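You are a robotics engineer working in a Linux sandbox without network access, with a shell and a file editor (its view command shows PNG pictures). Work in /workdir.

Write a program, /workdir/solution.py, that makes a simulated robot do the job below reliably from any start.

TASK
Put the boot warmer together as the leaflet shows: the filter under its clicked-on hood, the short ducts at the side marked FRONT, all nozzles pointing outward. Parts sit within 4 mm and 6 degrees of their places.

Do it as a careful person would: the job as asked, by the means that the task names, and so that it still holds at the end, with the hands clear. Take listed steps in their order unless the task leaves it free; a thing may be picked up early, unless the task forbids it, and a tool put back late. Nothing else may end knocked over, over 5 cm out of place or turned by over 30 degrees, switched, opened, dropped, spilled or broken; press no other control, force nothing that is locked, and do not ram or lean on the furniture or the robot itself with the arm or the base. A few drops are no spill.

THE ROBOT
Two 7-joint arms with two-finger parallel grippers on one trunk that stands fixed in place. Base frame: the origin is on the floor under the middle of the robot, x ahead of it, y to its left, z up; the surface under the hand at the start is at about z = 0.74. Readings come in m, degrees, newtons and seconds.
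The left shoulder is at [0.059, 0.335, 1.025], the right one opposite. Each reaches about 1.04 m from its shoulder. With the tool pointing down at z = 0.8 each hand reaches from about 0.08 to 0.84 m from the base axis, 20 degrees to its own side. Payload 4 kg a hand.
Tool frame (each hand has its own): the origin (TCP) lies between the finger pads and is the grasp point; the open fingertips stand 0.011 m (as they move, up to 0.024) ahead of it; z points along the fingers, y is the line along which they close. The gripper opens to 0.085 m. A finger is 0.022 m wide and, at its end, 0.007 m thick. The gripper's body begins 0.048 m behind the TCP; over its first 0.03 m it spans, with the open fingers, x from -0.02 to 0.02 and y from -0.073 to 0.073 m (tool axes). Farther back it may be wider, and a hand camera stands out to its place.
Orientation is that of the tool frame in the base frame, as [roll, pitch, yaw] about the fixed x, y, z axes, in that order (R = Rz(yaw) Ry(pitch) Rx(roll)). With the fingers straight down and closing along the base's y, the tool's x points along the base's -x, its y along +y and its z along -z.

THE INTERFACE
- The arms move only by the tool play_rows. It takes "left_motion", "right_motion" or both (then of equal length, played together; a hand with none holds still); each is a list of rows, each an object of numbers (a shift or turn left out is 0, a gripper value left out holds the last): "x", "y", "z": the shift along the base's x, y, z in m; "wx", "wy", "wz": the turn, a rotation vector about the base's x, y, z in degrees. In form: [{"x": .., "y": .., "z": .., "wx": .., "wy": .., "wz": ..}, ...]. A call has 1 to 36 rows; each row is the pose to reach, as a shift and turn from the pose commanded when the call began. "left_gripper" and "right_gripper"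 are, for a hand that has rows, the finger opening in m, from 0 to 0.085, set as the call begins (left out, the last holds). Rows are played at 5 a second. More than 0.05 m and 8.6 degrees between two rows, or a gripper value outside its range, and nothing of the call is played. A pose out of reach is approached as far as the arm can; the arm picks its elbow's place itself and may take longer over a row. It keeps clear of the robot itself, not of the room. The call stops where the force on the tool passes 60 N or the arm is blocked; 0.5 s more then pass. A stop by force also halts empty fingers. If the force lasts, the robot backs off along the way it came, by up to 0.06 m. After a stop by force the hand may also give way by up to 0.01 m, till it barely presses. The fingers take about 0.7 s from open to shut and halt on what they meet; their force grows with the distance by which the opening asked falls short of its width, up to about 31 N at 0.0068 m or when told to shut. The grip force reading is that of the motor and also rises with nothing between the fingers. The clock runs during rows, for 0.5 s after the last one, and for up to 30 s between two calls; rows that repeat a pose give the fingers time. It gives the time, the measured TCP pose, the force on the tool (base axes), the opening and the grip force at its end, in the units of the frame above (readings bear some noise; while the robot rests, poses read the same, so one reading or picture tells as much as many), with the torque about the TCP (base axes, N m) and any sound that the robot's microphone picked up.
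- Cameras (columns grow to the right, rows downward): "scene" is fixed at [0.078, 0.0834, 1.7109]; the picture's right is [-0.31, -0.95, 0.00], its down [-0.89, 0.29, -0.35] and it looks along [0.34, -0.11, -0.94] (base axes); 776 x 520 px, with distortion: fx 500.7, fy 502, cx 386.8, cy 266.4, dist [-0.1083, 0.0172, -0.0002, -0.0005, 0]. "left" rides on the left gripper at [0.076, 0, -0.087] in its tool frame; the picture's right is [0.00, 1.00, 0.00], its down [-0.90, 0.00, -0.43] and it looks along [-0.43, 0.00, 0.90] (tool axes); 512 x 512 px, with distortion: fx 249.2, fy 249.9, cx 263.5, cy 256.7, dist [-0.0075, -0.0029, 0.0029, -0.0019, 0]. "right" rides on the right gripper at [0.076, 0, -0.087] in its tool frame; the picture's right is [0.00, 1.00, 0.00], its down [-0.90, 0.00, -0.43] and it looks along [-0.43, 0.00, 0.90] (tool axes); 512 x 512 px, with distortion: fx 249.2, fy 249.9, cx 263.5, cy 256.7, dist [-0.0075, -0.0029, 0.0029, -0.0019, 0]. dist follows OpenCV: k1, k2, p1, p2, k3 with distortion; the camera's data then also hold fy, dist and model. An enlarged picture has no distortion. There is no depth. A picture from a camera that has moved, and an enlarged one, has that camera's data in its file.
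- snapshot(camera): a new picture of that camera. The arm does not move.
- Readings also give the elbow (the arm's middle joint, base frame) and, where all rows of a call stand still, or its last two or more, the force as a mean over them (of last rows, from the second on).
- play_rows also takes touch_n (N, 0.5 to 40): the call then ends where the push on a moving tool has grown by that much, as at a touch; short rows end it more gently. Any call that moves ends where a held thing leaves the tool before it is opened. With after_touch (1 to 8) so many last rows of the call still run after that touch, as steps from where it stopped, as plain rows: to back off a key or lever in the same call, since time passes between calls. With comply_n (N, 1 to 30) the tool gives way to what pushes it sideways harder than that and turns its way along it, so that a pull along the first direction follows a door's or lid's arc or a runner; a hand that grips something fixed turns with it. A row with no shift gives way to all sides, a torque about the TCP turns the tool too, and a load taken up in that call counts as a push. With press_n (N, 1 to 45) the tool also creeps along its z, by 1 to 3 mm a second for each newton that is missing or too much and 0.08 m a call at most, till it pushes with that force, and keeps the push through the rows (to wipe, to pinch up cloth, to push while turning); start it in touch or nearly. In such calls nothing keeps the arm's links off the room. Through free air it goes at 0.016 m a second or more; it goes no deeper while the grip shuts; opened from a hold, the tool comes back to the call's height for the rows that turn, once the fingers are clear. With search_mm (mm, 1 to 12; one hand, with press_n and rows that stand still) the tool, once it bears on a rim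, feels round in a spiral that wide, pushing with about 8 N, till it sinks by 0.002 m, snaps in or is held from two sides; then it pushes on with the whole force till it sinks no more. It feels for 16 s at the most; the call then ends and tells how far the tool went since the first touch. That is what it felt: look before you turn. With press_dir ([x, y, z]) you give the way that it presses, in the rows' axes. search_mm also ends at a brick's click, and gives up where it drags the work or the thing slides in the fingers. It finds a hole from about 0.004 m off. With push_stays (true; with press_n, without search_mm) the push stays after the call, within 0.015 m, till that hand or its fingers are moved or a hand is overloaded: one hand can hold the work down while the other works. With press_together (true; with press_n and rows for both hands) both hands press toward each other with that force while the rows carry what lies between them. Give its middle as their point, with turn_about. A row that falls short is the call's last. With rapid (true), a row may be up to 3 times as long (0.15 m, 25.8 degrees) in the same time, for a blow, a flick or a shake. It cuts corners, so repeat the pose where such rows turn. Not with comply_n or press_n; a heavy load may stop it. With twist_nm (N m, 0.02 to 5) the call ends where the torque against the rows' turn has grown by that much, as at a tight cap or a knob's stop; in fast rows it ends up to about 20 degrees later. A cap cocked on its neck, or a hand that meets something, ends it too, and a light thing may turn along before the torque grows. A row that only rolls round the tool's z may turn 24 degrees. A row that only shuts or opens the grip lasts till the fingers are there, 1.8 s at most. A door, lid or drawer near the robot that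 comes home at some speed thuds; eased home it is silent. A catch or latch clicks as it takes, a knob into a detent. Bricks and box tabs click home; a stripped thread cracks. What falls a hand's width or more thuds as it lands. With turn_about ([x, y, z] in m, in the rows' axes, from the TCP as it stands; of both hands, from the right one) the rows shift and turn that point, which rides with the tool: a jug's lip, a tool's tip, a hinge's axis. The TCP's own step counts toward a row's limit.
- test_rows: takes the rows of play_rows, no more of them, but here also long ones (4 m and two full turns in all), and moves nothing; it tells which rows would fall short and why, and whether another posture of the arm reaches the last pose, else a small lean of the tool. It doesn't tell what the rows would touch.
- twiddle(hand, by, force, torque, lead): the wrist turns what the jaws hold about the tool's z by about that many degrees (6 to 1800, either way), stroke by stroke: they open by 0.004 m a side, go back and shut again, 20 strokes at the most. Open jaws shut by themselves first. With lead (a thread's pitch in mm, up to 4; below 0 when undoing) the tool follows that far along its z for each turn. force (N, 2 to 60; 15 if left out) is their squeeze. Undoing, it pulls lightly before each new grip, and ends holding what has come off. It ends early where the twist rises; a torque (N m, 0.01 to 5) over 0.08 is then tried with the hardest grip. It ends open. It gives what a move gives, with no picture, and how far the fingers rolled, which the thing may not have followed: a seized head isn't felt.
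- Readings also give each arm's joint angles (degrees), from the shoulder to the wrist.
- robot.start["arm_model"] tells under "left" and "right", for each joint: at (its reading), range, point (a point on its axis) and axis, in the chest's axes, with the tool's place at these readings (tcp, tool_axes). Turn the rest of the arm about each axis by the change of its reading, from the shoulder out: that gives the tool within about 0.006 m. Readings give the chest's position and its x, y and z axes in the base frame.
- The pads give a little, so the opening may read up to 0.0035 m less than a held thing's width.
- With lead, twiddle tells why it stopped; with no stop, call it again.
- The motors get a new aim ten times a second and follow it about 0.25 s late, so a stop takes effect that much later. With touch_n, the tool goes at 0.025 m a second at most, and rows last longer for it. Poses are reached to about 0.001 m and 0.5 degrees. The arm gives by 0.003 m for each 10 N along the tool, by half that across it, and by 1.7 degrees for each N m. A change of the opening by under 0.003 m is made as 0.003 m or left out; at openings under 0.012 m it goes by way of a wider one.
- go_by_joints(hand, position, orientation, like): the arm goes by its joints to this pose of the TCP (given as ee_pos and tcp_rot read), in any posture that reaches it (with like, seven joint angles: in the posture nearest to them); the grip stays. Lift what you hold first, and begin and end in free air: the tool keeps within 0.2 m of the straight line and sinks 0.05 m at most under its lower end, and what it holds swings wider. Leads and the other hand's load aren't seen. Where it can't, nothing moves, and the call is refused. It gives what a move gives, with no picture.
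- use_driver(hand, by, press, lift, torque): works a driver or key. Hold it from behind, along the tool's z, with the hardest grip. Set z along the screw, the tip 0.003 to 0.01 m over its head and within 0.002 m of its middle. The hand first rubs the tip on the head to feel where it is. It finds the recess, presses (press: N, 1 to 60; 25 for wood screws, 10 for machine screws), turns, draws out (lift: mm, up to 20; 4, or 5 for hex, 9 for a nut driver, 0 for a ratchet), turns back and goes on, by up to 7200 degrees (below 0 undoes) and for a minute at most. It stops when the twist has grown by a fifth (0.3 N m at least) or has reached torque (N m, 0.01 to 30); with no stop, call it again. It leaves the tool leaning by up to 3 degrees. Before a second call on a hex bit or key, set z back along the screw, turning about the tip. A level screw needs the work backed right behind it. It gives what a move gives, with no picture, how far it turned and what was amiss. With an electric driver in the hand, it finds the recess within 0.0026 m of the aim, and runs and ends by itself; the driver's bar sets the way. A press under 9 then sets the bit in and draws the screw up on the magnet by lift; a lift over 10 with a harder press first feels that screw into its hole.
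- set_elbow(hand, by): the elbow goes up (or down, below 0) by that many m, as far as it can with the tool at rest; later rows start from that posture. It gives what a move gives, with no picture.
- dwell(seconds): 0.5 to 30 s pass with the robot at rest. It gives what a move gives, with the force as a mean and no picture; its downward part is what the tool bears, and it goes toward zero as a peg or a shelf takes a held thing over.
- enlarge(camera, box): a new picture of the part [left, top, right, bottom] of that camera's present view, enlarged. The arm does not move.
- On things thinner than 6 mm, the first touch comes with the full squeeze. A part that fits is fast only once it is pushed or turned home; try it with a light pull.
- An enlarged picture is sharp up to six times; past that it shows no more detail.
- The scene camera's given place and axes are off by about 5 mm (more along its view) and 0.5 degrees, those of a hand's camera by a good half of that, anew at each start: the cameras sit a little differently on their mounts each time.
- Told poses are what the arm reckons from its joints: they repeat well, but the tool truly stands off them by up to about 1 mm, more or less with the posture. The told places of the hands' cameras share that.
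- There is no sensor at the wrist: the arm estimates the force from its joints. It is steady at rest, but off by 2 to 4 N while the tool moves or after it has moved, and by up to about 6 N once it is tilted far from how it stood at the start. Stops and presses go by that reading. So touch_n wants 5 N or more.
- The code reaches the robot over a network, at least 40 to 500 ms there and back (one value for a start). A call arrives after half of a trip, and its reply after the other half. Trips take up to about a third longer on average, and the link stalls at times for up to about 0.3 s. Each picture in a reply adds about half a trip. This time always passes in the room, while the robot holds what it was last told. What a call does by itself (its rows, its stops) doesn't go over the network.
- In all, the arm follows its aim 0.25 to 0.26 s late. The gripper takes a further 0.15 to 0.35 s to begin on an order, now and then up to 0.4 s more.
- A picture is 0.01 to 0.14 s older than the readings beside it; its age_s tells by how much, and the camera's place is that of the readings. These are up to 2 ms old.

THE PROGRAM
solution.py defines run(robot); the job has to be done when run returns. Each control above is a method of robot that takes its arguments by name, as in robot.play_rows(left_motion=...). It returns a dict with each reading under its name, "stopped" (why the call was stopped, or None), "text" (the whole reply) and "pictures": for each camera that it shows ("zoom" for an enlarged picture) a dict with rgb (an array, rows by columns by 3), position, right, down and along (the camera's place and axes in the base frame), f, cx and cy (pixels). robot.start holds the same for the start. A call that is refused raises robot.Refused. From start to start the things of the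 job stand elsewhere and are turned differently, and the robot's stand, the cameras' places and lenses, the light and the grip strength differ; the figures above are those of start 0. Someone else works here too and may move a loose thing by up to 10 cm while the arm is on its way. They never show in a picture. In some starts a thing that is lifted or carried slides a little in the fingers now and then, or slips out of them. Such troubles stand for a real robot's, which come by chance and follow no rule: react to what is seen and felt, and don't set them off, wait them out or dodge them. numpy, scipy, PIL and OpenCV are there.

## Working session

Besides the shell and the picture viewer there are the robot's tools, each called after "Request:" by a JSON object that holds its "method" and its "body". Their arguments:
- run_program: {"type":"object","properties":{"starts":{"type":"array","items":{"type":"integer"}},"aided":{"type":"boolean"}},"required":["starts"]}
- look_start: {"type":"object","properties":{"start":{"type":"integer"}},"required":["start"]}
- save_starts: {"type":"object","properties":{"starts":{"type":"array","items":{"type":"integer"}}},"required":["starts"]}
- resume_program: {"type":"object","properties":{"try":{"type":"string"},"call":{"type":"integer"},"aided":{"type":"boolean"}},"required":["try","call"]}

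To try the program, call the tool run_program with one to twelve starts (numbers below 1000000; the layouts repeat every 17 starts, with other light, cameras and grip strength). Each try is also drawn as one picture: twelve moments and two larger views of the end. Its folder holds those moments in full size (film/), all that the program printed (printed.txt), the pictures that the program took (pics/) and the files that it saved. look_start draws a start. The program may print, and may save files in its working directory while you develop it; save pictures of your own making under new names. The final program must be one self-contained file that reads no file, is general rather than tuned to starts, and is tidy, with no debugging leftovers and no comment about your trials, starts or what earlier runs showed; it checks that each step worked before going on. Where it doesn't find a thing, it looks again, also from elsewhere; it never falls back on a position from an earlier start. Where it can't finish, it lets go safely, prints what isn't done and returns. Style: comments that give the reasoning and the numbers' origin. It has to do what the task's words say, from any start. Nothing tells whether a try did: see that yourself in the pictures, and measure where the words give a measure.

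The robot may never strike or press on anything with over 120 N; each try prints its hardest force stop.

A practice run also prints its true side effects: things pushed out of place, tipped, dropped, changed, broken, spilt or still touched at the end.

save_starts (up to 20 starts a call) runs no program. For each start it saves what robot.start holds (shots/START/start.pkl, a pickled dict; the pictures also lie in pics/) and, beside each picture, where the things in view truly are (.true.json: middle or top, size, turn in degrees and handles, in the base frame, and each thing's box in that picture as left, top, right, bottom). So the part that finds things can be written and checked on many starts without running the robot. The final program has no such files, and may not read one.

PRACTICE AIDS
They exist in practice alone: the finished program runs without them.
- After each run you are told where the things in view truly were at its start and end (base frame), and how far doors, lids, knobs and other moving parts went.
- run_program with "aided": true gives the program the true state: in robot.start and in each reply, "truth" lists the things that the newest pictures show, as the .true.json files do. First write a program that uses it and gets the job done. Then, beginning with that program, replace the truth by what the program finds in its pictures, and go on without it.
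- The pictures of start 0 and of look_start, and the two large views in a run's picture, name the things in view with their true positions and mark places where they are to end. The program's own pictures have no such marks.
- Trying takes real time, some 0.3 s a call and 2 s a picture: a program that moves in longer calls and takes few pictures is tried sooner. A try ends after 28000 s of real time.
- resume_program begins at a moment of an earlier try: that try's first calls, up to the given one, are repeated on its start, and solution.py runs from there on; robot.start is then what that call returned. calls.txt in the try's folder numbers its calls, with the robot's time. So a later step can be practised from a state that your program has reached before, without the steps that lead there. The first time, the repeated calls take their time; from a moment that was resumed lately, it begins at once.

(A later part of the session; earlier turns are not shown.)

```bash
cd /workdir/dev && ls src && wc -l src/* && grep -n "0\.4\b" src/f_job.py src/c_scene.py | head -20
```

```text
a_shapes.py
b_vision.py
c_scene.py
d_arm.py
e_plan.py
f_job.py
  259 src/a_shapes.py
  254 src/b_vision.py
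  458 src/c_scene.py
  268 src/d_arm.py
  202 src/e_plan.py
  391 src/f_job.py
 1832 total
src/f_job.py:40:        pose = hand_down([0.4, 0.6 * SIDE[arm.side], HIGH], 0)
src/f_job.py:100:            if residue > 0.4 or apart(alone.pose, base.pose)[0] > 3.5 * MM:
src/c_scene.py:97:    # A blank sheet such as the leaflet scores under 0.4, the base with every part on it over 0.5.
```

```bash
cd /workdir/dev && cat src/f_job.py
```

```text
# ---------------------------------------------------------------- the job

# Survey stations of the left hand, mirrored for the right: (x and y from the base, heading, tilt).
# Their different headings are what tells a camera's own error from the base's place.
STATIONS = [(-0.15, 0.14, 205, 12), (-0.07, 0.03, -10, 0), (0.02, 0.19, 80, 5)]
FURTHER_STATIONS = [(0.12, 0.25, 150, 25), (-0.08, 0.33, 210, 10), (-0.25, 0.25, 100, -5), (-0.2, 0.02, 215, 0)]
# While the base has not been seen, the stations are laid round the middle of what both arms reach.
MID_REACH = (0.55, 0)
# How far each part has to sink from its first possible touch.
SINKS = {"filter": 34 * MM, "hood": 16 * MM, "long duct": SPIGOT * MM, "short duct": SPIGOT * MM, "nozzle": SPIGOT * MM}
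# A held part is measured this far over its first touch, which leaves room for it to have slid down.
HOVER = 28 * MM
# The first, slow part of a lift, after which the hold is checked.
LIFT = 30 * MM
HOOD = 1  # its number among the places


class Job:
    def __init__(self, robot):
        self.link = Link(robot)
        self.arms = {side: Arm(self.link, side) for side in SIDE}
        self.scene = None
        self.calibrated = False
        self.plan = None  # the carry that is under way
        self.refuge = None  # where on the table its part can be put if that fails
        self.alarms = 0  # surveys called for by the surroundings since a part was last seated
        self.hood_tries = 0

    # ---- getting about and looking

    def other(self, arm):
        return next(other for other in self.arms.values() if other is not arm)

    def look(self, arm, *bodies):
        hands = [hand_body(each.tool, each.gap) for each in self.arms.values()]
        return View(arm.picture_of(*bodies), arm.camera, hands)

    def park(self, arm):
        """Beside the robot, out of the other arm's way."""
        pose = hand_down([0.4, 0.6 * SIDE[arm.side], HIGH], 0)
        if apart(arm.tool, pose)[0] > 10 * MM:
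            arm.swing_over(pose)

    def come_to(self, arm, tool, back, gap):
        """Bring the empty hand down, and along its fingers till it is back short of a pose among the things."""
        stand_off, goal = drawn_back(tool, max(back, STAND_OFF)), drawn_back(tool, back)
        arm.swing_over(within_reach(arm.side, at_height(upright(stand_off), HIGH), ELBOW_AHEAD))
        # Anything may have been moved, so the hand goes down among the things only after a look, and by feel.
        arm.travel(stand_off, self.scene.skyline().clip(TABLE_Z + TALLEST))
        self.check_surroundings(arm)
        arm.follow(line_between(arm.tool, stand_off) + line_between(stand_off, goal) + [goal] * 2, gap, touch_n=15)

    def tour(self, middle, stations, base=None):
        """Whole views from the stations round middle and, if the base is given, enlarged ones of it."""
        whole, enlarged = [], []
        for arm in sorted(self.arms.values(), key=lambda arm: abs(arm.tool[1, 3] - middle[1])):
            sign = SIDE[arm.side]
            self.park(self.other(arm))
            for x, y, heading, tilt in stations:
                # A view from short of the station serves as well.
                with contextlib.suppress(Trouble):
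                    arm.swing_over(hand_down([middle[0] + x, middle[1] + sign * y, HIGH], sign * heading, tilt))
                if arm.gap < 0.08:
                    arm.set_gap(0.085)
                whole.append(self.look(arm))
                if base:
                    enlarged.append(self.look(arm, base))
        return whole, enlarged

    def far_views(self):
        """From the parking places: too coarse for the parts, but they show what stands beside them."""
        for arm in self.arms.values():
            self.park(arm)
        return [self.look(arm) for arm in self.arms.values()]

    def calibrate(self, thorough):
        """Correct the cameras' mounts by the base and by their own finger pads; returns the whole views taken."""
        cameras = [arm.camera for arm in self.arms.values()]
        for camera in cameras:
            camera.error = np.zeros(6)
        base = None if thorough else find_base([self.look(arm) for arm in self.arms.values()])
        base = base or find_base(self.tour(MID_REACH, STATIONS + FURTHER_STATIONS)[0])
        if base is None:
            raise Trouble("the base is not to be seen")
        pads = []
        for arm in self.arms.values():
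            arm.set_gap(0.03)
            body = pads_body(arm.tool, arm.gap)
            pads.append((View(arm.picture_of(body), arm.camera, []), body))
        whole, enlarged = self.tour(base.centre, STATIONS, base)
        rounds = [(7, False), (4, False), (2, False)] + FINE
        base = fit(base, enlarged, [], STANDING, rounds, cameras=cameras)[0]
        # From that far, a camera's shift and its tilt look alike; the pads, close by, tell them apart.
        for view, body in pads:
            line_up_camera(view, body)
        base = fit(base, enlarged, [], STANDING, rounds, cameras=cameras, fixed=pads)[0]
        # The arms' own errors come to 2 mm at this range; a view that is off by more shows that the base was moved.
        for view in enlarged:
            alone, residue = fit(base, [view], [], STANDING, rounds)
            if residue > 0.4 or apart(alone.pose, base.pose)[0] > 3.5 * MM:
                raise Trouble("the views of the base do not agree")
        self.calibrated = True
        return whole

    def survey(self, thorough):
        """Find everything anew. If a part is missing, look again and from more places."""
        for stations in [STATIONS + FURTHER_STATIONS] if thorough else [STATIONS, STATIONS + FURTHER_STATIONS]:
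            if self.calibrated:
                views = self.tour(self.scene.base.centre if self.scene else MID_REACH, stations)[0]
            else:
                views = self.calibrate(thorough)
            base = find_base(views)
            if base:
                base = fit(base, views, [], STANDING, FINE)[0]
                # Once parts stand on the base they shade its label.
                base = turned_like(base, self.scene.base) if self.scene else face_front(base, views)
            if base:
                self.scene = Scene(views, self.far_views(), base, self.scene)
                if len(self.scene.seated) + len(self.scene.loose) == len(PLACES):
                    return
        if not base:
            raise Trouble("the base and its FRONT label are not to be seen")

    def check_surroundings(self, arm):
        """Take a whole view, and make sure that nothing in it has been moved.

        A patch that two fresh surveys have not explained is glare or shade, and does not hold the work up.
        """
        view, load = self.look(arm), arm.load()
        # 600 mm2 is a third of the smallest part's top view.
        if self.alarms < 2 and (self.scene.misses_a_part(view, load) or self.scene.stray_area(view, load) > 600):
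            self.alarms += 1
            raise Trouble("something seems to have been moved")
        return view

    def side_view(self, arm, body):
        """The other hand's view of a body, with the base in the same picture."""
        base = self.scene.base
        return aligned(self.look(self.other(arm), body, base), base, self.scene.bodies(but=base) + [body])

    # ---- picking up

    def pick(self, arm, plan, may_regrip):
        """Take the plan's part; returns False if it is still on the table and calls for a new plan."""
        scene, part, grip = self.scene, plan.part, plan.grip
        others = scene.bodies(but=part)
        # The last look is from 12 mm short of the part, so that little time is left for it to be moved.
        back = finger_reach(grip.width) - carry(inverse(grip.pose), part.shape.corners)[:, 2].min() + 12 * MM
        scene.tried.append(part.pose @ grip.pose)
        self.come_to(arm, part.pose @ grip.pose, back, opened(grip, SPARE_ON))
        view = self.look(arm, part)
        # From so near, a true fit scores 0.75 and more, and a false one up to 0.6.
        part = right_way_up(refit(part, [view], others, needed=0.65), view, others)
        scene.loose[scene.loose.index(plan.part)] = part
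        if offset(part, plan.part)[1] > 25:
            return False
        tool = part.pose @ grip.pose
        arm.settle(drawn_back(tool, back))
        # The force reading wavers as the arm moves, so one early stop is no proof of a touch.
        if arm.feel_to(tool) > 2 * MM and arm.feel_to(tool) > 2 * MM:
            arm.move(drawn_back(tool, back))
            raise Trouble(f"the hand met something on its way to the {part.kind}")
        arm.settle(tool)
        arm.set_gap(0)
        # The pads give, so the opening reads up to 3.5 mm less than the width.
        if not -4 * MM < arm.gap - grip.width < 2 * MM:
            self.release(arm)
            raise Trouble(f"the fingers did not close on the {part.kind}")
        scene.loose.remove(part)
        arm.held = part.at(inverse(grip.pose))
        arm.move(shifted(tool, LIFT * Z), step=10 * MM)
        if may_regrip and stayed_behind(part, LIFT, self.look(arm, part, *arm.load()), others):
            # Carried by its rim it would swing or fall. The grip's place was not at fault, and may be used again.
            arm.feel_to(tool)
            self.release(arm)
            scene.loose.append(part)
            scene.tried.pop()
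            return False
        return True

    # ---- putting in place

    def find_held(self, arm, view):
        known = arm.load()[0]
        body = held_fit(known, arm.tool, view, self.side_view(arm, known), self.scene.bodies())
        if body is None:
            raise Trouble(f"cannot see how the {known.kind} sits in the fingers")
        arm.held = known.at(inverse(arm.tool) @ body.pose)

    def seat_goal(self, place, like):
        """The place's goal as last measured, the same way round as like."""
        goal = seat(self.scene.base, place)
        if goal.kind == "nozzle":
            # A duct has some play in its socket, and the nozzle goes where the duct really is.
            duct = self.scene.seated[GOES_ON[place]]
            goal = goal.at(duct.pose @ inverse(seat(self.scene.base, GOES_ON[place]).pose) @ goal.pose)
        return turned_like(goal, like)

    def measure_seat(self, arm, place, views):
        scene = self.scene
        scene.move_base(refit(scene.base, views, scene.bodies(but=scene.base) + arm.load()))
        if PLACES[place][0] == "nozzle":
            under = GOES_ON[place]
            others = scene.bodies(but=scene.seated[under]) + arm.load()
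            scene.seated[under] = fit(seat(scene.base, under), views, others, (1, 1, 0.05, 0.05, 0.05, 1), FINE)[0]

    def line_up(self, arm, goal, height, place=None):
        """Hold the part at that height over its goal; returns the tool pose that would put it there.

        The arm's error changes with its pose, so part and seat are measured again after any large correction.
        """
        for _ in range(4):
            whole, close = self.check_surroundings(arm), self.look(arm, goal, *arm.load())
            if place is not None:
                self.measure_seat(arm, place, [whole, close])
                goal = self.seat_goal(place, goal)
            self.find_held(arm, close)
            tool = goal.pose @ inverse(arm.held.pose)
            if hand_body(tool, arm.gap).clearance(self.scene.bodies()) < 0.5 * MM:
                raise Trouble(f"the {goal.kind} has slid too far in the fingers")
            distance, angle = apart(arm.tool, shifted(tool, height * Z))
            arm.settle(shifted(tool, height * Z))
            if distance < 15 * MM and angle < 3:
                break
        return tool

    def release(self, arm):
        arm.held = None
        arm.set_gap(min(arm.gap + SPARE_OFF, 0.085))
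        arm.move(drawn_back(arm.tool, STAND_OFF), step=15 * MM)

    def insert(self, arm, place, goal):
        scene, sink = self.scene, SINKS[goal.kind]
        if place == HOOD:
            self.link.clicked = False
        arm.travel(shifted(goal.pose @ inverse(arm.held.pose), (sink + HOVER) * Z), scene.skyline())
        for attempt in range(4):
            tool = self.line_up(arm, goal, sink + HOVER, place)
            # The arm yields, so it has to aim some 6 mm too deep for the seat to be felt.
            high = arm.feel_to(shifted(tool, -6 * MM * Z)) - 6 * MM
            if high > sink - 4 * MM and attempt:
                # Feeling round is for the rim only: on a part that is in, it drags the base along.
                arm.press(10, search_mm=3)
            elif 2.5 * MM < high <= sink - 4 * MM:
                arm.press(12)
            # The part's height in the fingers is known to 3 mm; a part that is this far in drops home by itself.
            # If no seat at all was felt, the base may have been moved away, which a second look will show.
            if arm.tool[2, 3] - tool[2, 3] < 5.5 * MM and (high > -5 * MM or attempt):
                break
            arm.move(at_height(arm.tool, tool[2, 3] + sink + HOVER))
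        else:
            raise Trouble(f"the {goal.kind} does not go in")
        if place == HOOD and not self.link.clicked:
            # Beyond some 30 N the hood slides in the fingers.
            arm.press_till_click((12, 20, 27))
        self.release(arm)
        goal = seat(scene.base, place)
        others = [body for body in scene.bodies() if not (place == HOOD and body.kind == "filter")]
        body = seated_fit(goal, [self.look(arm, goal), self.side_view(arm, goal)], others)
        if body is None:
            raise Trouble(f"the {goal.kind} does not sit in its place")
        scene.seated[place] = body

    def click_hood(self):
        """Push the hood home with the shut fingertips, which can push harder than a grip."""
        scene = self.scene
        top = seat(scene.base, HOOD).corners[:, 2].max()
        others = scene.bodies(but=scene.seated[HOOD])
        tools = [hand_down([*scene.base.centre[:2], top + finger_reach(0)], heading) for heading in range(0, 360, 15)]
        tools = [tool for tool in tools if hand_body(tool, 0).clearance(others) > 4 * MM]
        for side, tool in sorted(itertools.product(SIDE, tools), key=lambda choice: strain(*choice, 10))[:1]:
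            arm = self.arms[side]
            self.park(self.other(arm))
            self.come_to(arm, tool, HOVER, 0)
            arm.settle(shifted(tool, HOVER * Z))
            if arm.feel_to(shifted(tool, -6 * MM * Z)) < 12 * MM:
                arm.press_till_click((20, 32, 45))
            arm.move(drawn_back(tool, STAND_OFF))

    def set_down(self, arm, goal):
        """Stand the held part on the table at goal."""
        arm.travel(shifted(goal.pose @ inverse(arm.held.pose), HOVER * Z), self.scene.skyline())
        tool = self.line_up(arm, goal, HOVER)
        if arm.feel_to(shifted(tool, -6 * MM * Z)) > 10 * MM:
            raise Trouble(f"the {goal.kind} met something over the table")
        self.release(arm)
        self.scene.loose.append(refit(goal, [self.look(arm, goal)], self.scene.bodies()))

    def let_go(self, arm):
        """After trouble: put what the hand holds on table that is seen to be bare, by feel."""
        choices = plans(self.scene, arm.load(), table_goals(self.scene, self.refuge, [-Z]), self.refuge, held=self.plan)
        with contextlib.suppress(Trouble):
            self.park(self.other(arm))
        fine = {TABLE}
        for goal in itertools.chain([self.refuge], (plan.goal for plan in itertools.islice(choices, 0, 30, 5))):
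            with contextlib.suppress(Trouble):
                # What has been moved may be the base with everything on it, so the way leads over that height.
                arm.travel(goal.pose @ inverse(arm.held.pose), self.scene.skyline().clip(0.97))
                labels = self.look(arm).tally(goal, self.scene.bodies() + arm.load()).sum(0)
                if labels[list(fine)].sum() >= 0.85 * labels.sum():
                    arm.move(shifted(goal.pose @ inverse(arm.held.pose), 130 * MM * Z))
                    break
                # If the part's colour shows at a second spot too, it is the part itself that has slid into view.
                fine.add(COLOUR[goal.kind])
            if not arm.held:
                return
        arm.feel_to(shifted(arm.tool, (TABLE_Z - 15 * MM - arm.load()[0].corners[:, 2].min()) * Z))
        self.release(arm)

    # ---- the order of work

    def next_plan(self, place):
        """What to carry next for this place, and whether it goes there or first to the table."""
        scene = self.scene
        goal = seat(scene.base, place)
        parts = [part for part in scene.loose if part.kind == goal.kind]
        if not parts:
            raise Trouble(f"no {goal.kind} is to be seen")
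        in_the_way = [part for part in scene.loose if part.corners[:, 2].min() > TABLE_Z + 15 * MM]
        plan = None if in_the_way else next(plans(scene, parts, [goal], None, SEATING_LEAN), None)
        if plan:
            return plan, True
        for part in itertools.chain(in_the_way, parts, hindrances(scene, parts, goal)):
            if plan := detour(scene, part, goal if part in parts else None):
                return plan, False
        raise Trouble(f"found no way to take hold of a {goal.kind}")

    def fill(self, place):
        for attempt in range(10):
            self.plan, direct = self.next_plan(place)
            self.refuge = self.plan.part if direct else self.plan.goal
            arm = self.arms[self.plan.side]
            self.other(arm).swing_over(watching_pose(self.other(arm), self.scene, self.plan))
            if not self.pick(arm, self.plan, may_regrip=attempt < 4):
                continue
            if direct:
                return self.insert(arm, place, self.plan.goal)
            self.set_down(arm, self.plan.goal)
        raise Trouble(f"the {PLACES[place][0]} could not be brought to its place")

    def secure_hood(self):
        """A hood that doesn't click even under the fingertips sits askew, and is put on anew, twice at most."""
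        while not self.link.clicked and self.hood_tries < 3:
            self.click_hood()
            self.hood_tries += 1
            if not self.link.clicked and self.hood_tries < 3:
                self.scene.loose.append(self.scene.seated.pop(HOOD))
                self.fill(HOOD)

    def empty_hands(self):
        for arm in self.arms.values():
            if arm.held:
                self.let_go(arm)

    def work(self):
        """Survey and fill the places until a survey finds them all filled; returns whether one did."""
        setbacks = 0  # troubles in a row with no part seated in between
        for _ in range(50):
            try:
                self.empty_hands()
                self.survey(thorough=setbacks > 2)
                if len(self.scene.seated) == len(PLACES) and (self.link.clicked or self.hood_tries == 3):
                    return True
                for place in range(len(PLACES)):
                    if place not in self.scene.seated:
                        self.fill(place)
                        self.scene.tried.clear()
                        setbacks = self.alarms = 0
                    if place == HOOD:
                        self.secure_hood()
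            except Trouble as trouble:
                print(f"Looking again: {trouble}.")
                setbacks += 1
                if setbacks == 10:
                    break
        return False

    def assemble(self):
        checked = self.work()
        with contextlib.suppress(Trouble):
            self.empty_hands()
        for arm in self.arms.values():
            with contextlib.suppress(Trouble):
                self.park(arm)
        undone = [PLACES[place][0] for place in range(len(PLACES)) if not self.scene or place not in self.scene.seated]
        undone += ["the hood's click"] * (not self.link.clicked) + ["the last check"] * (not checked)
        print("Not done: " + ", ".join(undone) if undone else "The boot warmer is put together.")


def run(robot):
    Job(robot).assemble()
```

```bash
cd /workdir/dev && cp -r src src_v9 && sed -i 's/if residue > 0.4 or apart(alone.pose/if residue > 0.5 or apart(alone.pose/' src/f_job.py && grep -n "residue" src/*.py | head -20 && python3 build.py && cat src/c_scene.py
```

```text
src/b_vision.py:209:    start, centre, residue = body.pose, body.centre, np.inf
src/b_vision.py:233:        state, residue = state + change, np.median(abs(left) / scales)
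src/b_vision.py:238:    return body, residue
src/f_job.py:99:            alone, residue = fit(base, [view], [], STANDING, rounds)
src/f_job.py:100:            if residue > 0.5 or apart(alone.pose, base.pose)[0] > 3.5 * MM:
1990 lines
# ---------------------------------------------------------------- finding the things

# The leaflet's order: (kind, place on the base in mm, turn). The filter's slot is 34 mm deep,
# a spigot sinks by its length, and a nozzle at the back is turned round to point outward.
PLACES = ([("filter", (0, 0, BASE_TOP - 34), 0), ("hood", (0, 0, BASE_TOP), 0)]
          + [("long duct" if y > 0 else "short duct", (x, y, BASE_TOP - SPIGOT), 0) for x, y in SOCKETS]
          + [("nozzle", (x, y, BASE_TOP - 2 * SPIGOT + (121 if y > 0 else 66)), 180 if y > 0 else 0)
             for x, y in SOCKETS])
# For each place, the earlier one that it goes onto.
GOES_ON = {1: 0, 6: 2, 7: 3, 8: 4, 9: 5}
# Turns that leave a part looking and working the same.
HALF_TURN = pose_of(rotation=turn(Z, 180))
FILTER_OVER = pose_of(50 * MM * Z, turn(X, 180))
ALIKE = {kind: [np.eye(4), HALF_TURN] for kind in SHAPES}
ALIKE.update(nozzle=[np.eye(4)], filter=[np.eye(4), HALF_TURN, FILTER_OVER, HALF_TURN @ FILTER_OVER])
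# The faces that a part can rest on, as the direction in its frame that then points down.
RESTS = {kind: [-Z, X, Y, Z] for kind in SHAPES}
RESTS.update(filter=[-Z, X, Y], nozzle=[-Z, X, -X, Y, (0, -0.93, -0.36), (0, 0.83, 0.55), (0, 0.31, 0.95)])


def seat(base, place):
    kind, position, yaw = PLACES[place]
    return Body(kind, base.pose @ pose_of(np.array(position) * MM, turn(Z, yaw)))


def resting(kind, down, yaw, middle, level):
    """The part lying with that direction down on a level, its middle over (x, y)."""
    axes = turn(Z, yaw) @ Rotation.align_vectors([-Z], [unit(np.array(down, float))])[0].as_matrix()
    body = Body(kind, pose_of(rotation=axes))
    return body.at(pose_of([*(middle - body.centre[:2]), level - body.corners[:, 2].min()], axes))


def lean_of(body):
    """Degrees by which a part is off upright."""
    return min(np.degrees(np.arccos(np.clip((body.pose @ same)[2, 2], -1, 1))) for same in ALIKE[body.kind])


def offset(body, goal):
    """Distance of the middles and angle between a part and its goal, whichever way round it is."""
    angle = min(apart(body.pose @ same, goal.pose)[1] for same in ALIKE[body.kind])
    return np.linalg.norm(body.centre - goal.centre), angle


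class Grid:
    """Square cells over all of the table that the arms can reach; rows run along x."""

    def __init__(self, step):
        self.step, self.origin = step, np.array([0.12, -0.66])
        self.size = (int(0.92 / step), int(1.32 / step))
        self.points = np.stack(np.indices(self.size), -1) * step + self.origin

    def cell(self, points):
        cells = np.rint((points[..., :2] - self.origin) / self.step).astype(int)
        return tuple(np.moveaxis(np.clip(cells, 0, np.array(self.size) - 1), -1, 0))

    def covered(self, points):
        """The cells within the points' convex outline, seen from above."""
        outline = cv2.convexHull(np.column_stack(self.cell(points)[::-1]).astype(np.int32))
        return cv2.fillConvexPoly(np.zeros(self.size, np.uint8), outline, 1) > 0

    def spread(self, heights, radius):
        """For each cell, the greatest height within radius."""
        size = 2 * round(radius / self.step) + 1
        return cv2.dilate(heights, cv2.getStructuringElement(cv2.MORPH_ELLIPSE, (size, size)))

    def headroom(self, bodies, heights):
        """How far the bodies stand over a map of heights."""
        points = np.vstack([carry(body.pose, body.shape.points) for body in bodies])
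        return (points[:, 2] - heights[self.cell(points)]).min()


GRID = Grid(4 * MM)
LAYER, LAYERS = 6 * MM, 40


def find_base(views):
    """The base, or None: a white plate 56 mm up with dark holes at the right places."""
    level, shape = TABLE_Z + BASE_TOP * MM, SHAPES["base"]
    labels = np.array([view.onto_plane(view.labels, GRID, level, UNSEEN) for view in views])
    seen = np.maximum((labels != UNSEEN).sum(0), 1)
    white, table, dark = ((np.isin(labels, which).sum(0) / seen).astype(np.float32)
                          for which in (WHITE, TABLE, (GREY, ORANGE, TEAL)))
    cells = np.stack(np.mgrid[-36:37, -36:37, :1], -1)[:, :, 0] * GRID.step
    # The robot's own grey stand can pass for white too, but the base has 0.3 and more of table in 340 mm around it.
    amid_table = np.minimum(ndimage.uniform_filter(table, int(0.34 / GRID.step), mode="constant") / 0.3, 1)
    guesses = []
    for yaw in range(0, 180, 4):
        x, y = abs(cells @ turn(Z, yaw) / MM)[..., :2].transpose(2, 0, 1)
        holes = (abs(x - SOCKET_X) < 11) & (abs(y - SOCKET_Y) < 17) | (x < 6) & (y < 28)
        top, rim = (x < 98) & (y < 76) & ~holes, (x < 116) & (y < 94) & ((x > 102) | (y > 80))
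        holes, top, rim = (mask / mask.sum() for mask in (holes, top, rim))
        score = (cv2.filter2D(white, -1, top - holes / 2 - rim / 2) + cv2.filter2D(dark, -1, holes / 2)
                 - cv2.filter2D(table, -1, top + holes)) * amid_table
        cell = np.unravel_index(score.argmax(), score.shape)
        guesses.append((score[cell], yaw, GRID.points[cell]))
    score, yaw, middle = max(guesses, key=lambda guess: guess[0])
    # A blank sheet such as the leaflet scores under 0.4, the base with every part on it over 0.5.
    if score < 0.45:
        return None
    return fit(Body("base", pose_of([*middle, TABLE_Z], turn(Z, yaw)), shape), views, [], STANDING,
               [(8, False), (5, False), (3, False), (2, False)])[0]


def face_front(base, views):
    """The base with its -y toward the dark FRONT label, or None if the label doesn't show."""
    strip = np.array(box(np.linspace(-20, 20, 15), (-3, 0, 3), (0,)))
    contrasts = []
    for way in ALIKE["base"]:
        ratios = []
        for view in views:
            # The label's place is compared with the white beside it, which shares its light and shade.
            spots = [view.project(carry(base.pose @ way, (LABEL + shift * Y + strip) * MM))[0] for shift in (0, 13)]
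            pixels = np.array(spots, np.float32)
            labels = cv2.remap(view.labels, pixels, None, cv2.INTER_NEAREST, borderValue=UNSEEN)
            light = np.median(cv2.remap(view.rgb[..., 1], pixels, None, cv2.INTER_LINEAR), axis=1)
            if (labels != UNSEEN).all() and (labels[1] == WHITE).mean() > 0.8:
                ratios.append(light[0] / light[1])
        contrasts.append(np.median(ratios) if ratios else np.nan)
    front = np.argmin(contrasts)
    return base.at(base.pose @ ALIKE["base"][front]) if contrasts[1 - front] - contrasts[front] > 0.15 else None


def turned_like(body, like):
    """Of the body's poses that look the same, the one nearest to like's."""
    return min((body.at(body.pose @ same) for same in ALIKE[body.kind]), key=lambda way: apart(way.pose, like.pose)[1])


def colour_volume(views, colour, known):
    """For cells stacked over the table: 1 where all views show that colour, down to -1 where they show the table."""
    votes = np.zeros((LAYERS, *GRID.size), np.float32)
    seen = np.zeros_like(votes)
    for view in views:
        evidence = np.select([view.labels == colour, view.labels == TABLE, view.labels == WHITE,
                              view.labels == OTHER, view.labels == UNSEEN], [1, -2, -0.5, -0.5, np.nan], 0)
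        for body in known[1:]:
            evidence[view.silhouette(body, 3 * MM) & (view.labels != UNSEEN)] = 0
        evidence = evidence.astype(np.float32)
        for layer in range(len(votes)):
            plane = view.onto_plane(evidence, GRID, TABLE_Z + (layer + 0.5) * LAYER, np.nan)
            votes[layer] += np.nan_to_num(plane)
            seen[layer] += ~np.isnan(plane)
    return np.clip(votes / np.maximum(seen, 2), -1, 1)


@functools.cache
def probes(kind):
    """Points just inside a part's skin and just outside it."""
    shape = SHAPES[kind]
    points = shape.centre + np.random.default_rng(0).uniform(-1, 1, (40000, 3)) * (shape.radius + 10 * MM)
    depth = shape.distance(points) / MM
    return points[(depth > -6) & (depth < -2)][:70], points[(depth > 4) & (depth < 10)][:70]


def guesses_at(volume, cell, kinds, level):
    """The few resting poses near that cell that suit the volume best and differ clearly."""
    shifts = np.mgrid[-10:11, -10:11].reshape(2, -1, 1)
    ranked = []
    for kind in kinds:
        for down, yaw in itertools.product(RESTS[kind], range(0, 360, 15)):
            body = resting(kind, down, yaw, GRID.points[cell], level)
            means = []
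            for points in probes(kind):
                points = carry(body.pose, points)
                points = points[points[:, 2] > level]
                layers = np.minimum((points[:, 2] - TABLE_Z) // LAYER, len(volume) - 1).astype(int)
                rows, columns = (np.clip(c + s, 0, n - 1) for c, s, n in zip(GRID.cell(points), shifts, GRID.size))
                means.append(volume[layers, rows, columns].mean(1))
            # Inside counts for more: seen from above, the volume trails off over and under a part.
            score = means[0] - 0.5 * means[1] + 0.1 * (lean_of(body) < 1)
            ranked.append((score.max(), body.at(shifted(body.pose, [*shifts[:, score.argmax(), 0] * GRID.step, 0]))))
    ranked.sort(key=lambda entry: -entry[0])
    guesses = []
    for score, body in ranked:
        if len(guesses) == 12 or score < max(0.3, ranked[0][0] - 0.35):
            break
        if all(guess.kind != body.kind or offset(guess, body)[1] > 35 for guess in guesses):
            guesses.append(body)
    return guesses


def slack_of(body):
    """A standing part has only x, y and its turn free; a fallen one may also lie aslant."""
    return STANDING if lean_of(body) < 1 else (20, 20, 3, 5, 5, 20)


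# Real parts score 0.65 to 0.9 in a survey, chance likenesses among other things up to 0.57.
# Less will do for a part at the very place where it is expected.
SURE, LIKELY, FAIR = 0.7, 0.6, 0.55


def identify(guesses, views, known):
    """The fitted guess that the views bear out best, after its score."""
    best = (0, None)
    # A glossy side that mirrors the table or a nozzle misleads the rough fit, so edges alone are tried too.
    for aslant, rounds in ((False, ROUGH), (False, [(5, False), (3, False)]), (True, ROUGH * 2)):
        for guess in guesses:
            body = fit(guess, views, known, FREE if aslant else slack_of(guess), rounds + FINE[:2])[0]
            (score, area), gap = agreement(body, views, known), body.clearance(known)
            # Parts mostly stand, and lie aslant only if they lean on something.
            score += 0.03 * (lean_of(body) < 1) - 0.08 * (aslant and gap > 3 * MM)
            # 1500 mm2 is about one whole view of the smallest part; nothing lies inside another thing.
            if score > best[0] and area > 1500 and gap > -3 * MM and body.corners[:, 2].min() > TABLE_Z - 5 * MM:
                best = (score, body)
        if best[0] > SURE:
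            break
    return best


def find_parts(views, known):
    """The loose parts, given the base (first) and the parts that sit on it."""
    known, first_loose = list(known), len(known)
    to_base = inverse(known[0].pose)
    on_base = (abs(GRID.points @ to_base[:2, :2].T + to_base[:2, 3]) < SHAPES["base"].corners[:, :2].max(0)).all(-1)
    # Parts stand on the table; dark things on the floor or drawn on the leaflet have none around them.
    table = np.any([view.onto_plane(view.labels, GRID, TABLE_Z) == TABLE for view in views], axis=0) | on_base
    amid_table = np.clip(4 * ndimage.uniform_filter(table.astype(float), 27) - 0.8, 0, 1)

    def wanted(colour):
        return [kind for kind in COLOUR if COLOUR[kind] == colour
                and sum(place[0] == kind for place in PLACES) > sum(body.kind == kind for body in known)]

    @functools.cache
    def evidence(colour, count):
        """The colour's volume and, from above, its peaks, which wide areas of it (the floor) don't give."""
        volume = colour_volume(views, colour, known[:count])
        volume[:int(BASE_TOP * MM / LAYER), on_base] = -1
        peaks = ndimage.gaussian_filter(np.maximum(volume, 0), 1.5).max(0)
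        return volume, (peaks - 0.5 * ndimage.uniform_filter(peaks, 35)) * amid_table

    def examine(colour, cell, needed):
        level = TABLE_Z + on_base[cell] * BASE_TOP * MM
        score, body = identify(guesses_at(evidence(colour, len(known))[0], cell, wanted(colour), level), views, known)
        if score > needed:
            known.append(body)
        return score

    # Grey comes last: by then the dark slits and panels of the others are accounted for.
    for colour in (ORANGE, TEAL, GREY):
        tried, doubtful = np.zeros(GRID.size, bool), []
        while wanted(colour) and len(doubtful) < 20:
            peaks = np.where(tried, 0, evidence(colour, len(known))[1])
            if peaks.max() < 0.12:
                break
            cell = np.unravel_index(peaks.argmax(), GRID.size)
            score = examine(colour, cell, SURE)
            if score <= SURE:
                doubtful.append((score, cell))
                tried |= np.linalg.norm(GRID.points - GRID.points[cell], axis=-1) < 35 * MM
        for _, cell in sorted(doubtful, reverse=True)[:6]:
            if wanted(colour):
                examine(colour, cell, LIKELY)
    return known[first_loose:]


def find_seated(views, base, expected):
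    """The parts that sit in their places, by place; those expected count as hiding others at first."""
    seated = {place: seat(base, place) for place in expected}
    for _ in range(2):
        found = {}
        for place in range(len(PLACES)):
            others = [base] + [body for other, body in seated.items() if other != place and (place, other) != (1, 0)]
            # A filter that has fallen flat over its slot looks much like one that sticks out of it.
            body = seated_fit(seat(base, place), views, others, SURE if place == 0 and not expected else FAIR)
            if body:
                found[place] = body
        # What a part sits on may be hidden under it.
        seated = {GOES_ON[place]: seat(base, GOES_ON[place]) for place in found if place in GOES_ON} | found
    return seated


def seated_fit(goal, views, others, needed=FAIR):
    """The part as it sits at its goal, or None if the views don't show it within 3 mm and 4 degrees."""
    body = fit(goal, views, others, (2, 2, 2, 2, 2, 3), [(3, False)] + FINE)[0]
    score, area = agreement(body, views, others)
    distance, angle = offset(body, goal)
    if score > needed and area > 400 and distance < 3 * MM and angle < 4:
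        return fit(goal, views, others, (1, 1, 0.05, 0.05, 0.05, 1.5), FINE)[0]
    return None


def refit(body, views, others, needed=FAIR):
    """The body as these close views show it, which has to be about where it was thought to be.

    Edges alone are the surer guide from nearby; colour reaches farther, but a glossy side can mirror the table.
    """
    fits = [fit(body, views, others, slack_of(body), rounds + FINE)[0]
            for rounds in ([(3, False), (2.5, False)], [(6, False), (3, False)], [(6, True), (3, True), (2.5, False)])]
    score, fitted = max(((agreement(fitted, views, others)[0], fitted) for fitted in fits), key=lambda entry: entry[0])
    distance, angle = offset(fitted, body)
    if score < needed or distance > 12 * MM or angle > 20:
        raise Trouble(f"the {body.kind} is not as it was thought to be")
    return fitted


def stayed_behind(part, lift, view, others):
    """Whether a part has clearly come up by less than half of the hand's lift, as the fingers slid up on it."""
    low, high = [0], [0]
    for height in np.linspace(0, lift, 7):
        body = fit(part.at(shifted(part.pose, height * Z)), [view], others, (1.5, 1.5, 2, 1.5, 1.5, 1),
                   [(2.5, False)] + FINE)[0]
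        (low if (body.centre - part.centre)[2] < lift / 2 else high).append(edges_in_place(body, [view], others))
    # A true fit has over 0.7 of its edges in place.
    return max(low) > max(0.6, max(high) + 0.15)


def held_fit(known, tool, own, side, others):
    """A held part as it now sits, given where it sat; None if the two views don't show it.

    Between the pads it can tip, and slide down or along the fingers. The hand's own view says little about a slide,
    and the other hand's view is off by a millimetre or two, so the height alone is taken from that.
    """
    axes, best = upright(tool)[:3, :3], (FAIR, None)
    ways = [-Z] if tool[2, 2] < -0.99 else [-Z, tool[:3, 2]]
    for tips in ([0], [4, -4, 8, -8], [13, -13, 18, -18, 25, -25]):
        for tip, way, slide in itertools.product(tips, ways, range(-10, 36, 5)):
            start = known.at(tool @ pose_of(rotation=turn(Y, tip)) @ inverse(tool) @ known.pose)
            seen = fit(start.at(shifted(start.pose, slide * MM * way)), [side], others,
                       (1.5, 1.5, 3, 1, 1 + abs(tip) / 4, 1), [(3, False)] + FINE, axes)[0]
            rise = (seen.centre - start.centre)[2]
            borne_out, area = agreement(seen, [side], others)
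            # The scores waver by some 0.05, so a change has to show more clearly than that.
            guesses = [(start.at(shifted(start.pose, way * rise / way[2])), (2.5, 1.5, 1, 0.7, 4, 0.7), 0.05)]
            if not tip and abs(rise) < 3 * MM:
                guesses.append((known, (1.5, 1.5, 0.05, 0.5, 0.5, 0.5), 0))
            for guess, slack, doubt in guesses:
                body = fit(guess, [own], others, slack, [(3.5, False)] * bool(tip) + [(2.5, False)] + FINE, axes)[0]
                # The fingers may hide a small part from the other hand, whose view then counts for less.
                score = np.average([edges_in_place(body, [own], others), borne_out], weights=[1, min(area / 300, 1)])
                best = max(best, (score - doubt - abs(tip) / 300, body), key=lambda entry: entry[0])
        if best[0] > 0.72:
            break
    return best[1]


def aligned(view, base, others):
    """A view from afar, moved so that the base is where it is known to be. Its arm's error comes to 6 mm there."""
    shifts = itertools.product((0, 4 * MM, -4 * MM), repeat=2)
    guesses = [base.at(shifted(base.pose, view.pose[:3, :2] @ shift)) for shift in shifts]
    fits = [fit(guess, [view], others, (3, 3, 3, 0.3, 0.3, 0.5), [(3, False)] + FINE)[0] for guess in guesses]
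    seen = max(fits, key=lambda fitted: agreement(fitted, [view], others)[0])
    view.told = base.pose @ inverse(seen.pose) @ view.told
    return view


def right_way_up(part, view, others):
    """From afar a duct looks much the same turned over, and the hood also on its side; a close view tells."""
    if COLOUR[part.kind] != GREY:
        return part
    middle, ways = pose_of(part.shape.centre), [part]
    for rotation in [turn(X, 180)] + [turn(Y, 90), turn(Y, -90)] * (part.kind == "hood"):
        way = part.at(part.pose @ middle @ pose_of(rotation=rotation) @ inverse(middle))
        way = way.at(shifted(way.pose, (part.corners[:, 2].min() - way.corners[:, 2].min()) * Z))
        ways.append(fit(way, [view], others, slack_of(way), [(3, True), (2.5, False)] + FINE)[0])
    # The scores waver by some 0.05, so a doubt goes to the earlier finding and to a part that stands upright.
    scores = [agreement(way, [view], others)[0] + 0.03 * (way is part) + 0.07 * (lean_of(way) < 1) for way in ways]
    return ways[np.argmax(scores)]


# Of all that stands on the table, only the leaflets (265 mm) are higher than the next kit's post.
TALLEST, LEAFLET = 165 * MM, 265 * MM


def largest_patch(mask, counted=True):
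    patches = ndimage.label(mask)[0]
    return patches == 1 + np.bincount((patches * counted).ravel(), minlength=2)[1:].argmax()


def foreign_heights(suspect, table, base):
    """How high other things (the leaflets, the next kit) may stand, given the cells that they may fill; else 0."""
    # The table is convex. What is under 24 mm wide is deep shade between the parts.
    ground = ndimage.binary_erosion(GRID.covered(GRID.points[table]), iterations=3)
    ground &= ndimage.binary_opening(suspect[0], np.ones((6, 6)))
    # Room that has a thing behind it in every view is never seen to be free, so the heights are capped.
    heights = np.minimum(np.cumprod(suspect, axis=0).sum(0) * LAYER, TALLEST)
    leaflet = largest_patch(ground, np.linalg.norm(GRID.points - base.centre[:2], axis=-1) < 0.3)
    if leaflet.sum() * GRID.step ** 2 > 0.02:
        # It leans back at 60 degrees from its foot, the side of its outline that faces the base.
        sides = ConvexHull(GRID.points[leaflet]).equations
        foot = sides[(sides @ [*base.centre[:2], 1]).argmax()]
        heights[leaflet] = np.minimum(10 * MM - 1.8 * (GRID.points[leaflet] @ foot[:2] + foot[2]), LEAFLET)
    return GRID.spread(np.where(ground, TABLE_Z + heights, 0), 12 * MM)


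class Scene:
    """What stands where: the base, the seated parts by place, the loose ones, and whatever else may be there."""

    def __init__(self, views, far_views, base, before):
        self.base = base
        self.seated = find_seated(views, base, list(before.seated) if before else [])
        self.loose = find_parts(views, [base, *self.seated.values()])
        self.tried = before.tried if before else []  # tool poses of the picks since a part was last seated
        # What any view sees through each cell, as bits.
        table, known, other = np.uint8([1, 2, 4])
        through = np.zeros((LAYERS, *GRID.size), np.uint8)
        for view in views + far_views:
            bare = cv2.morphologyEx((view.labels == TABLE).astype(np.uint8), cv2.MORPH_OPEN, np.ones((3, 3))) > 0
            bodies = np.any([view.silhouette(body, 3 * MM) for body in self.bodies()], axis=0)
            sights = np.select([view.labels == UNSEEN, bare, bodies], [np.uint8(0), table, known], other)
            for layer in range(LAYERS):
                through[layer] |= view.onto_plane(sights, GRID, TABLE_Z + (layer + 0.5) * LAYER)
        suspect = (through & table == 0) & (through != known)
        # The floor has greenish patches too, but the table is the largest.
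        green = ndimage.binary_opening(~suspect[0], iterations=2)
        self.table = ndimage.binary_closing(largest_patch(green), iterations=2)
        self.foreign = foreign_heights(suspect, self.table, base)

    def bodies(self, but=None):
        return [body for body in (self.base, *self.seated.values(), *self.loose) if body is not but]

    def skyline(self):
        """For each cell, the height of the table or of whatever stands within 16 mm of it."""
        tops = [GRID.covered(body.corners) * body.corners[:, 2].max() for body in self.bodies()]
        return GRID.spread(np.max([*tops, self.foreign], axis=0).clip(TABLE_Z), 16 * MM)

    def move_base(self, base):
        shift = base.pose @ inverse(self.base.pose)
        self.base = base
        self.seated = {place: body.at(shift @ body.pose) for place, body in self.seated.items()}

    def has_room_for(self, body):
        """Whether the body is wholly over the table, and clear of the things that are no part of the job."""
        return (self.table & (self.foreign == 0))[GRID.cell(body.corners)].all()

    def free_spots(self):
        """Up to six middles of bare table, well within reach and as far as may be from everything."""
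        bare = self.table & (self.foreign == 0)
        for body in self.bodies():
            bare &= ~GRID.covered(body.corners)
        room = ndimage.distance_transform_edt(bare) * GRID.step
        merit = np.minimum(room, 0.09) - 0.15 * np.linalg.norm(GRID.points - [0.42, self.base.centre[1]], axis=-1)
        merit[room < 0.04] = -np.inf
        spots = []
        while len(spots) < 6 and np.isfinite(merit.max()):
            spots.append(GRID.points[np.unravel_index(merit.argmax(), GRID.size)])
            merit[np.linalg.norm(GRID.points - spots[-1], axis=-1) < 0.06] = -np.inf
        return spots

    def misses_a_part(self, view, held):
        """Whether the view shows mostly table where it should show a loose part."""
        tallies = [view.tally(part, self.bodies(but=part) + held)[0] for part in self.loose]
        return any(on.sum() > 800 and on[TABLE] > 0.6 * on.sum() for on in tallies)

    def stray_area(self, view, held):
        """Area (mm2) of the largest patch of a part's colour where the view should show bare table."""
        stray = np.isin(view.labels, (GREY, TEAL, ORANGE))
        for body in self.bodies() + held:
            stray &= ~view.silhouette(body, 5 * MM)
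        rows, columns = np.nonzero(stray)
        rays = np.c_[(np.c_[columns, rows] - view.middle) / view.focal, np.ones(len(rows))] @ view.pose[:3, :3].T
        eye, fall = view.pose[:3, 3], np.minimum(rays[:, 2], -0.01)
        for height in np.arange(TABLE_Z, eye[2], 2 * LAYER):
            hidden = self.foreign > height if height > TABLE_Z else ~ndimage.binary_erosion(self.table, iterations=2)
            stray[rows, columns] &= ~hidden[GRID.cell(eye + rays * ((height - eye[2]) / fall)[:, None])]
        # No part is under 14 mm wide, so thinner strips, as along the table's edge, don't count.
        pixel = (eye[2] - TABLE_Z) / view.focal / MM
        disc = cv2.getStructuringElement(cv2.MORPH_ELLIPSE, (int(12 / pixel) | 1,) * 2)
        stray = cv2.morphologyEx(stray.astype(np.uint8), cv2.MORPH_OPEN, disc)
        return cv2.connectedComponentsWithStats(stray)[2][1:, cv2.CC_STAT_AREA].max(initial=0) * pixel ** 2
```

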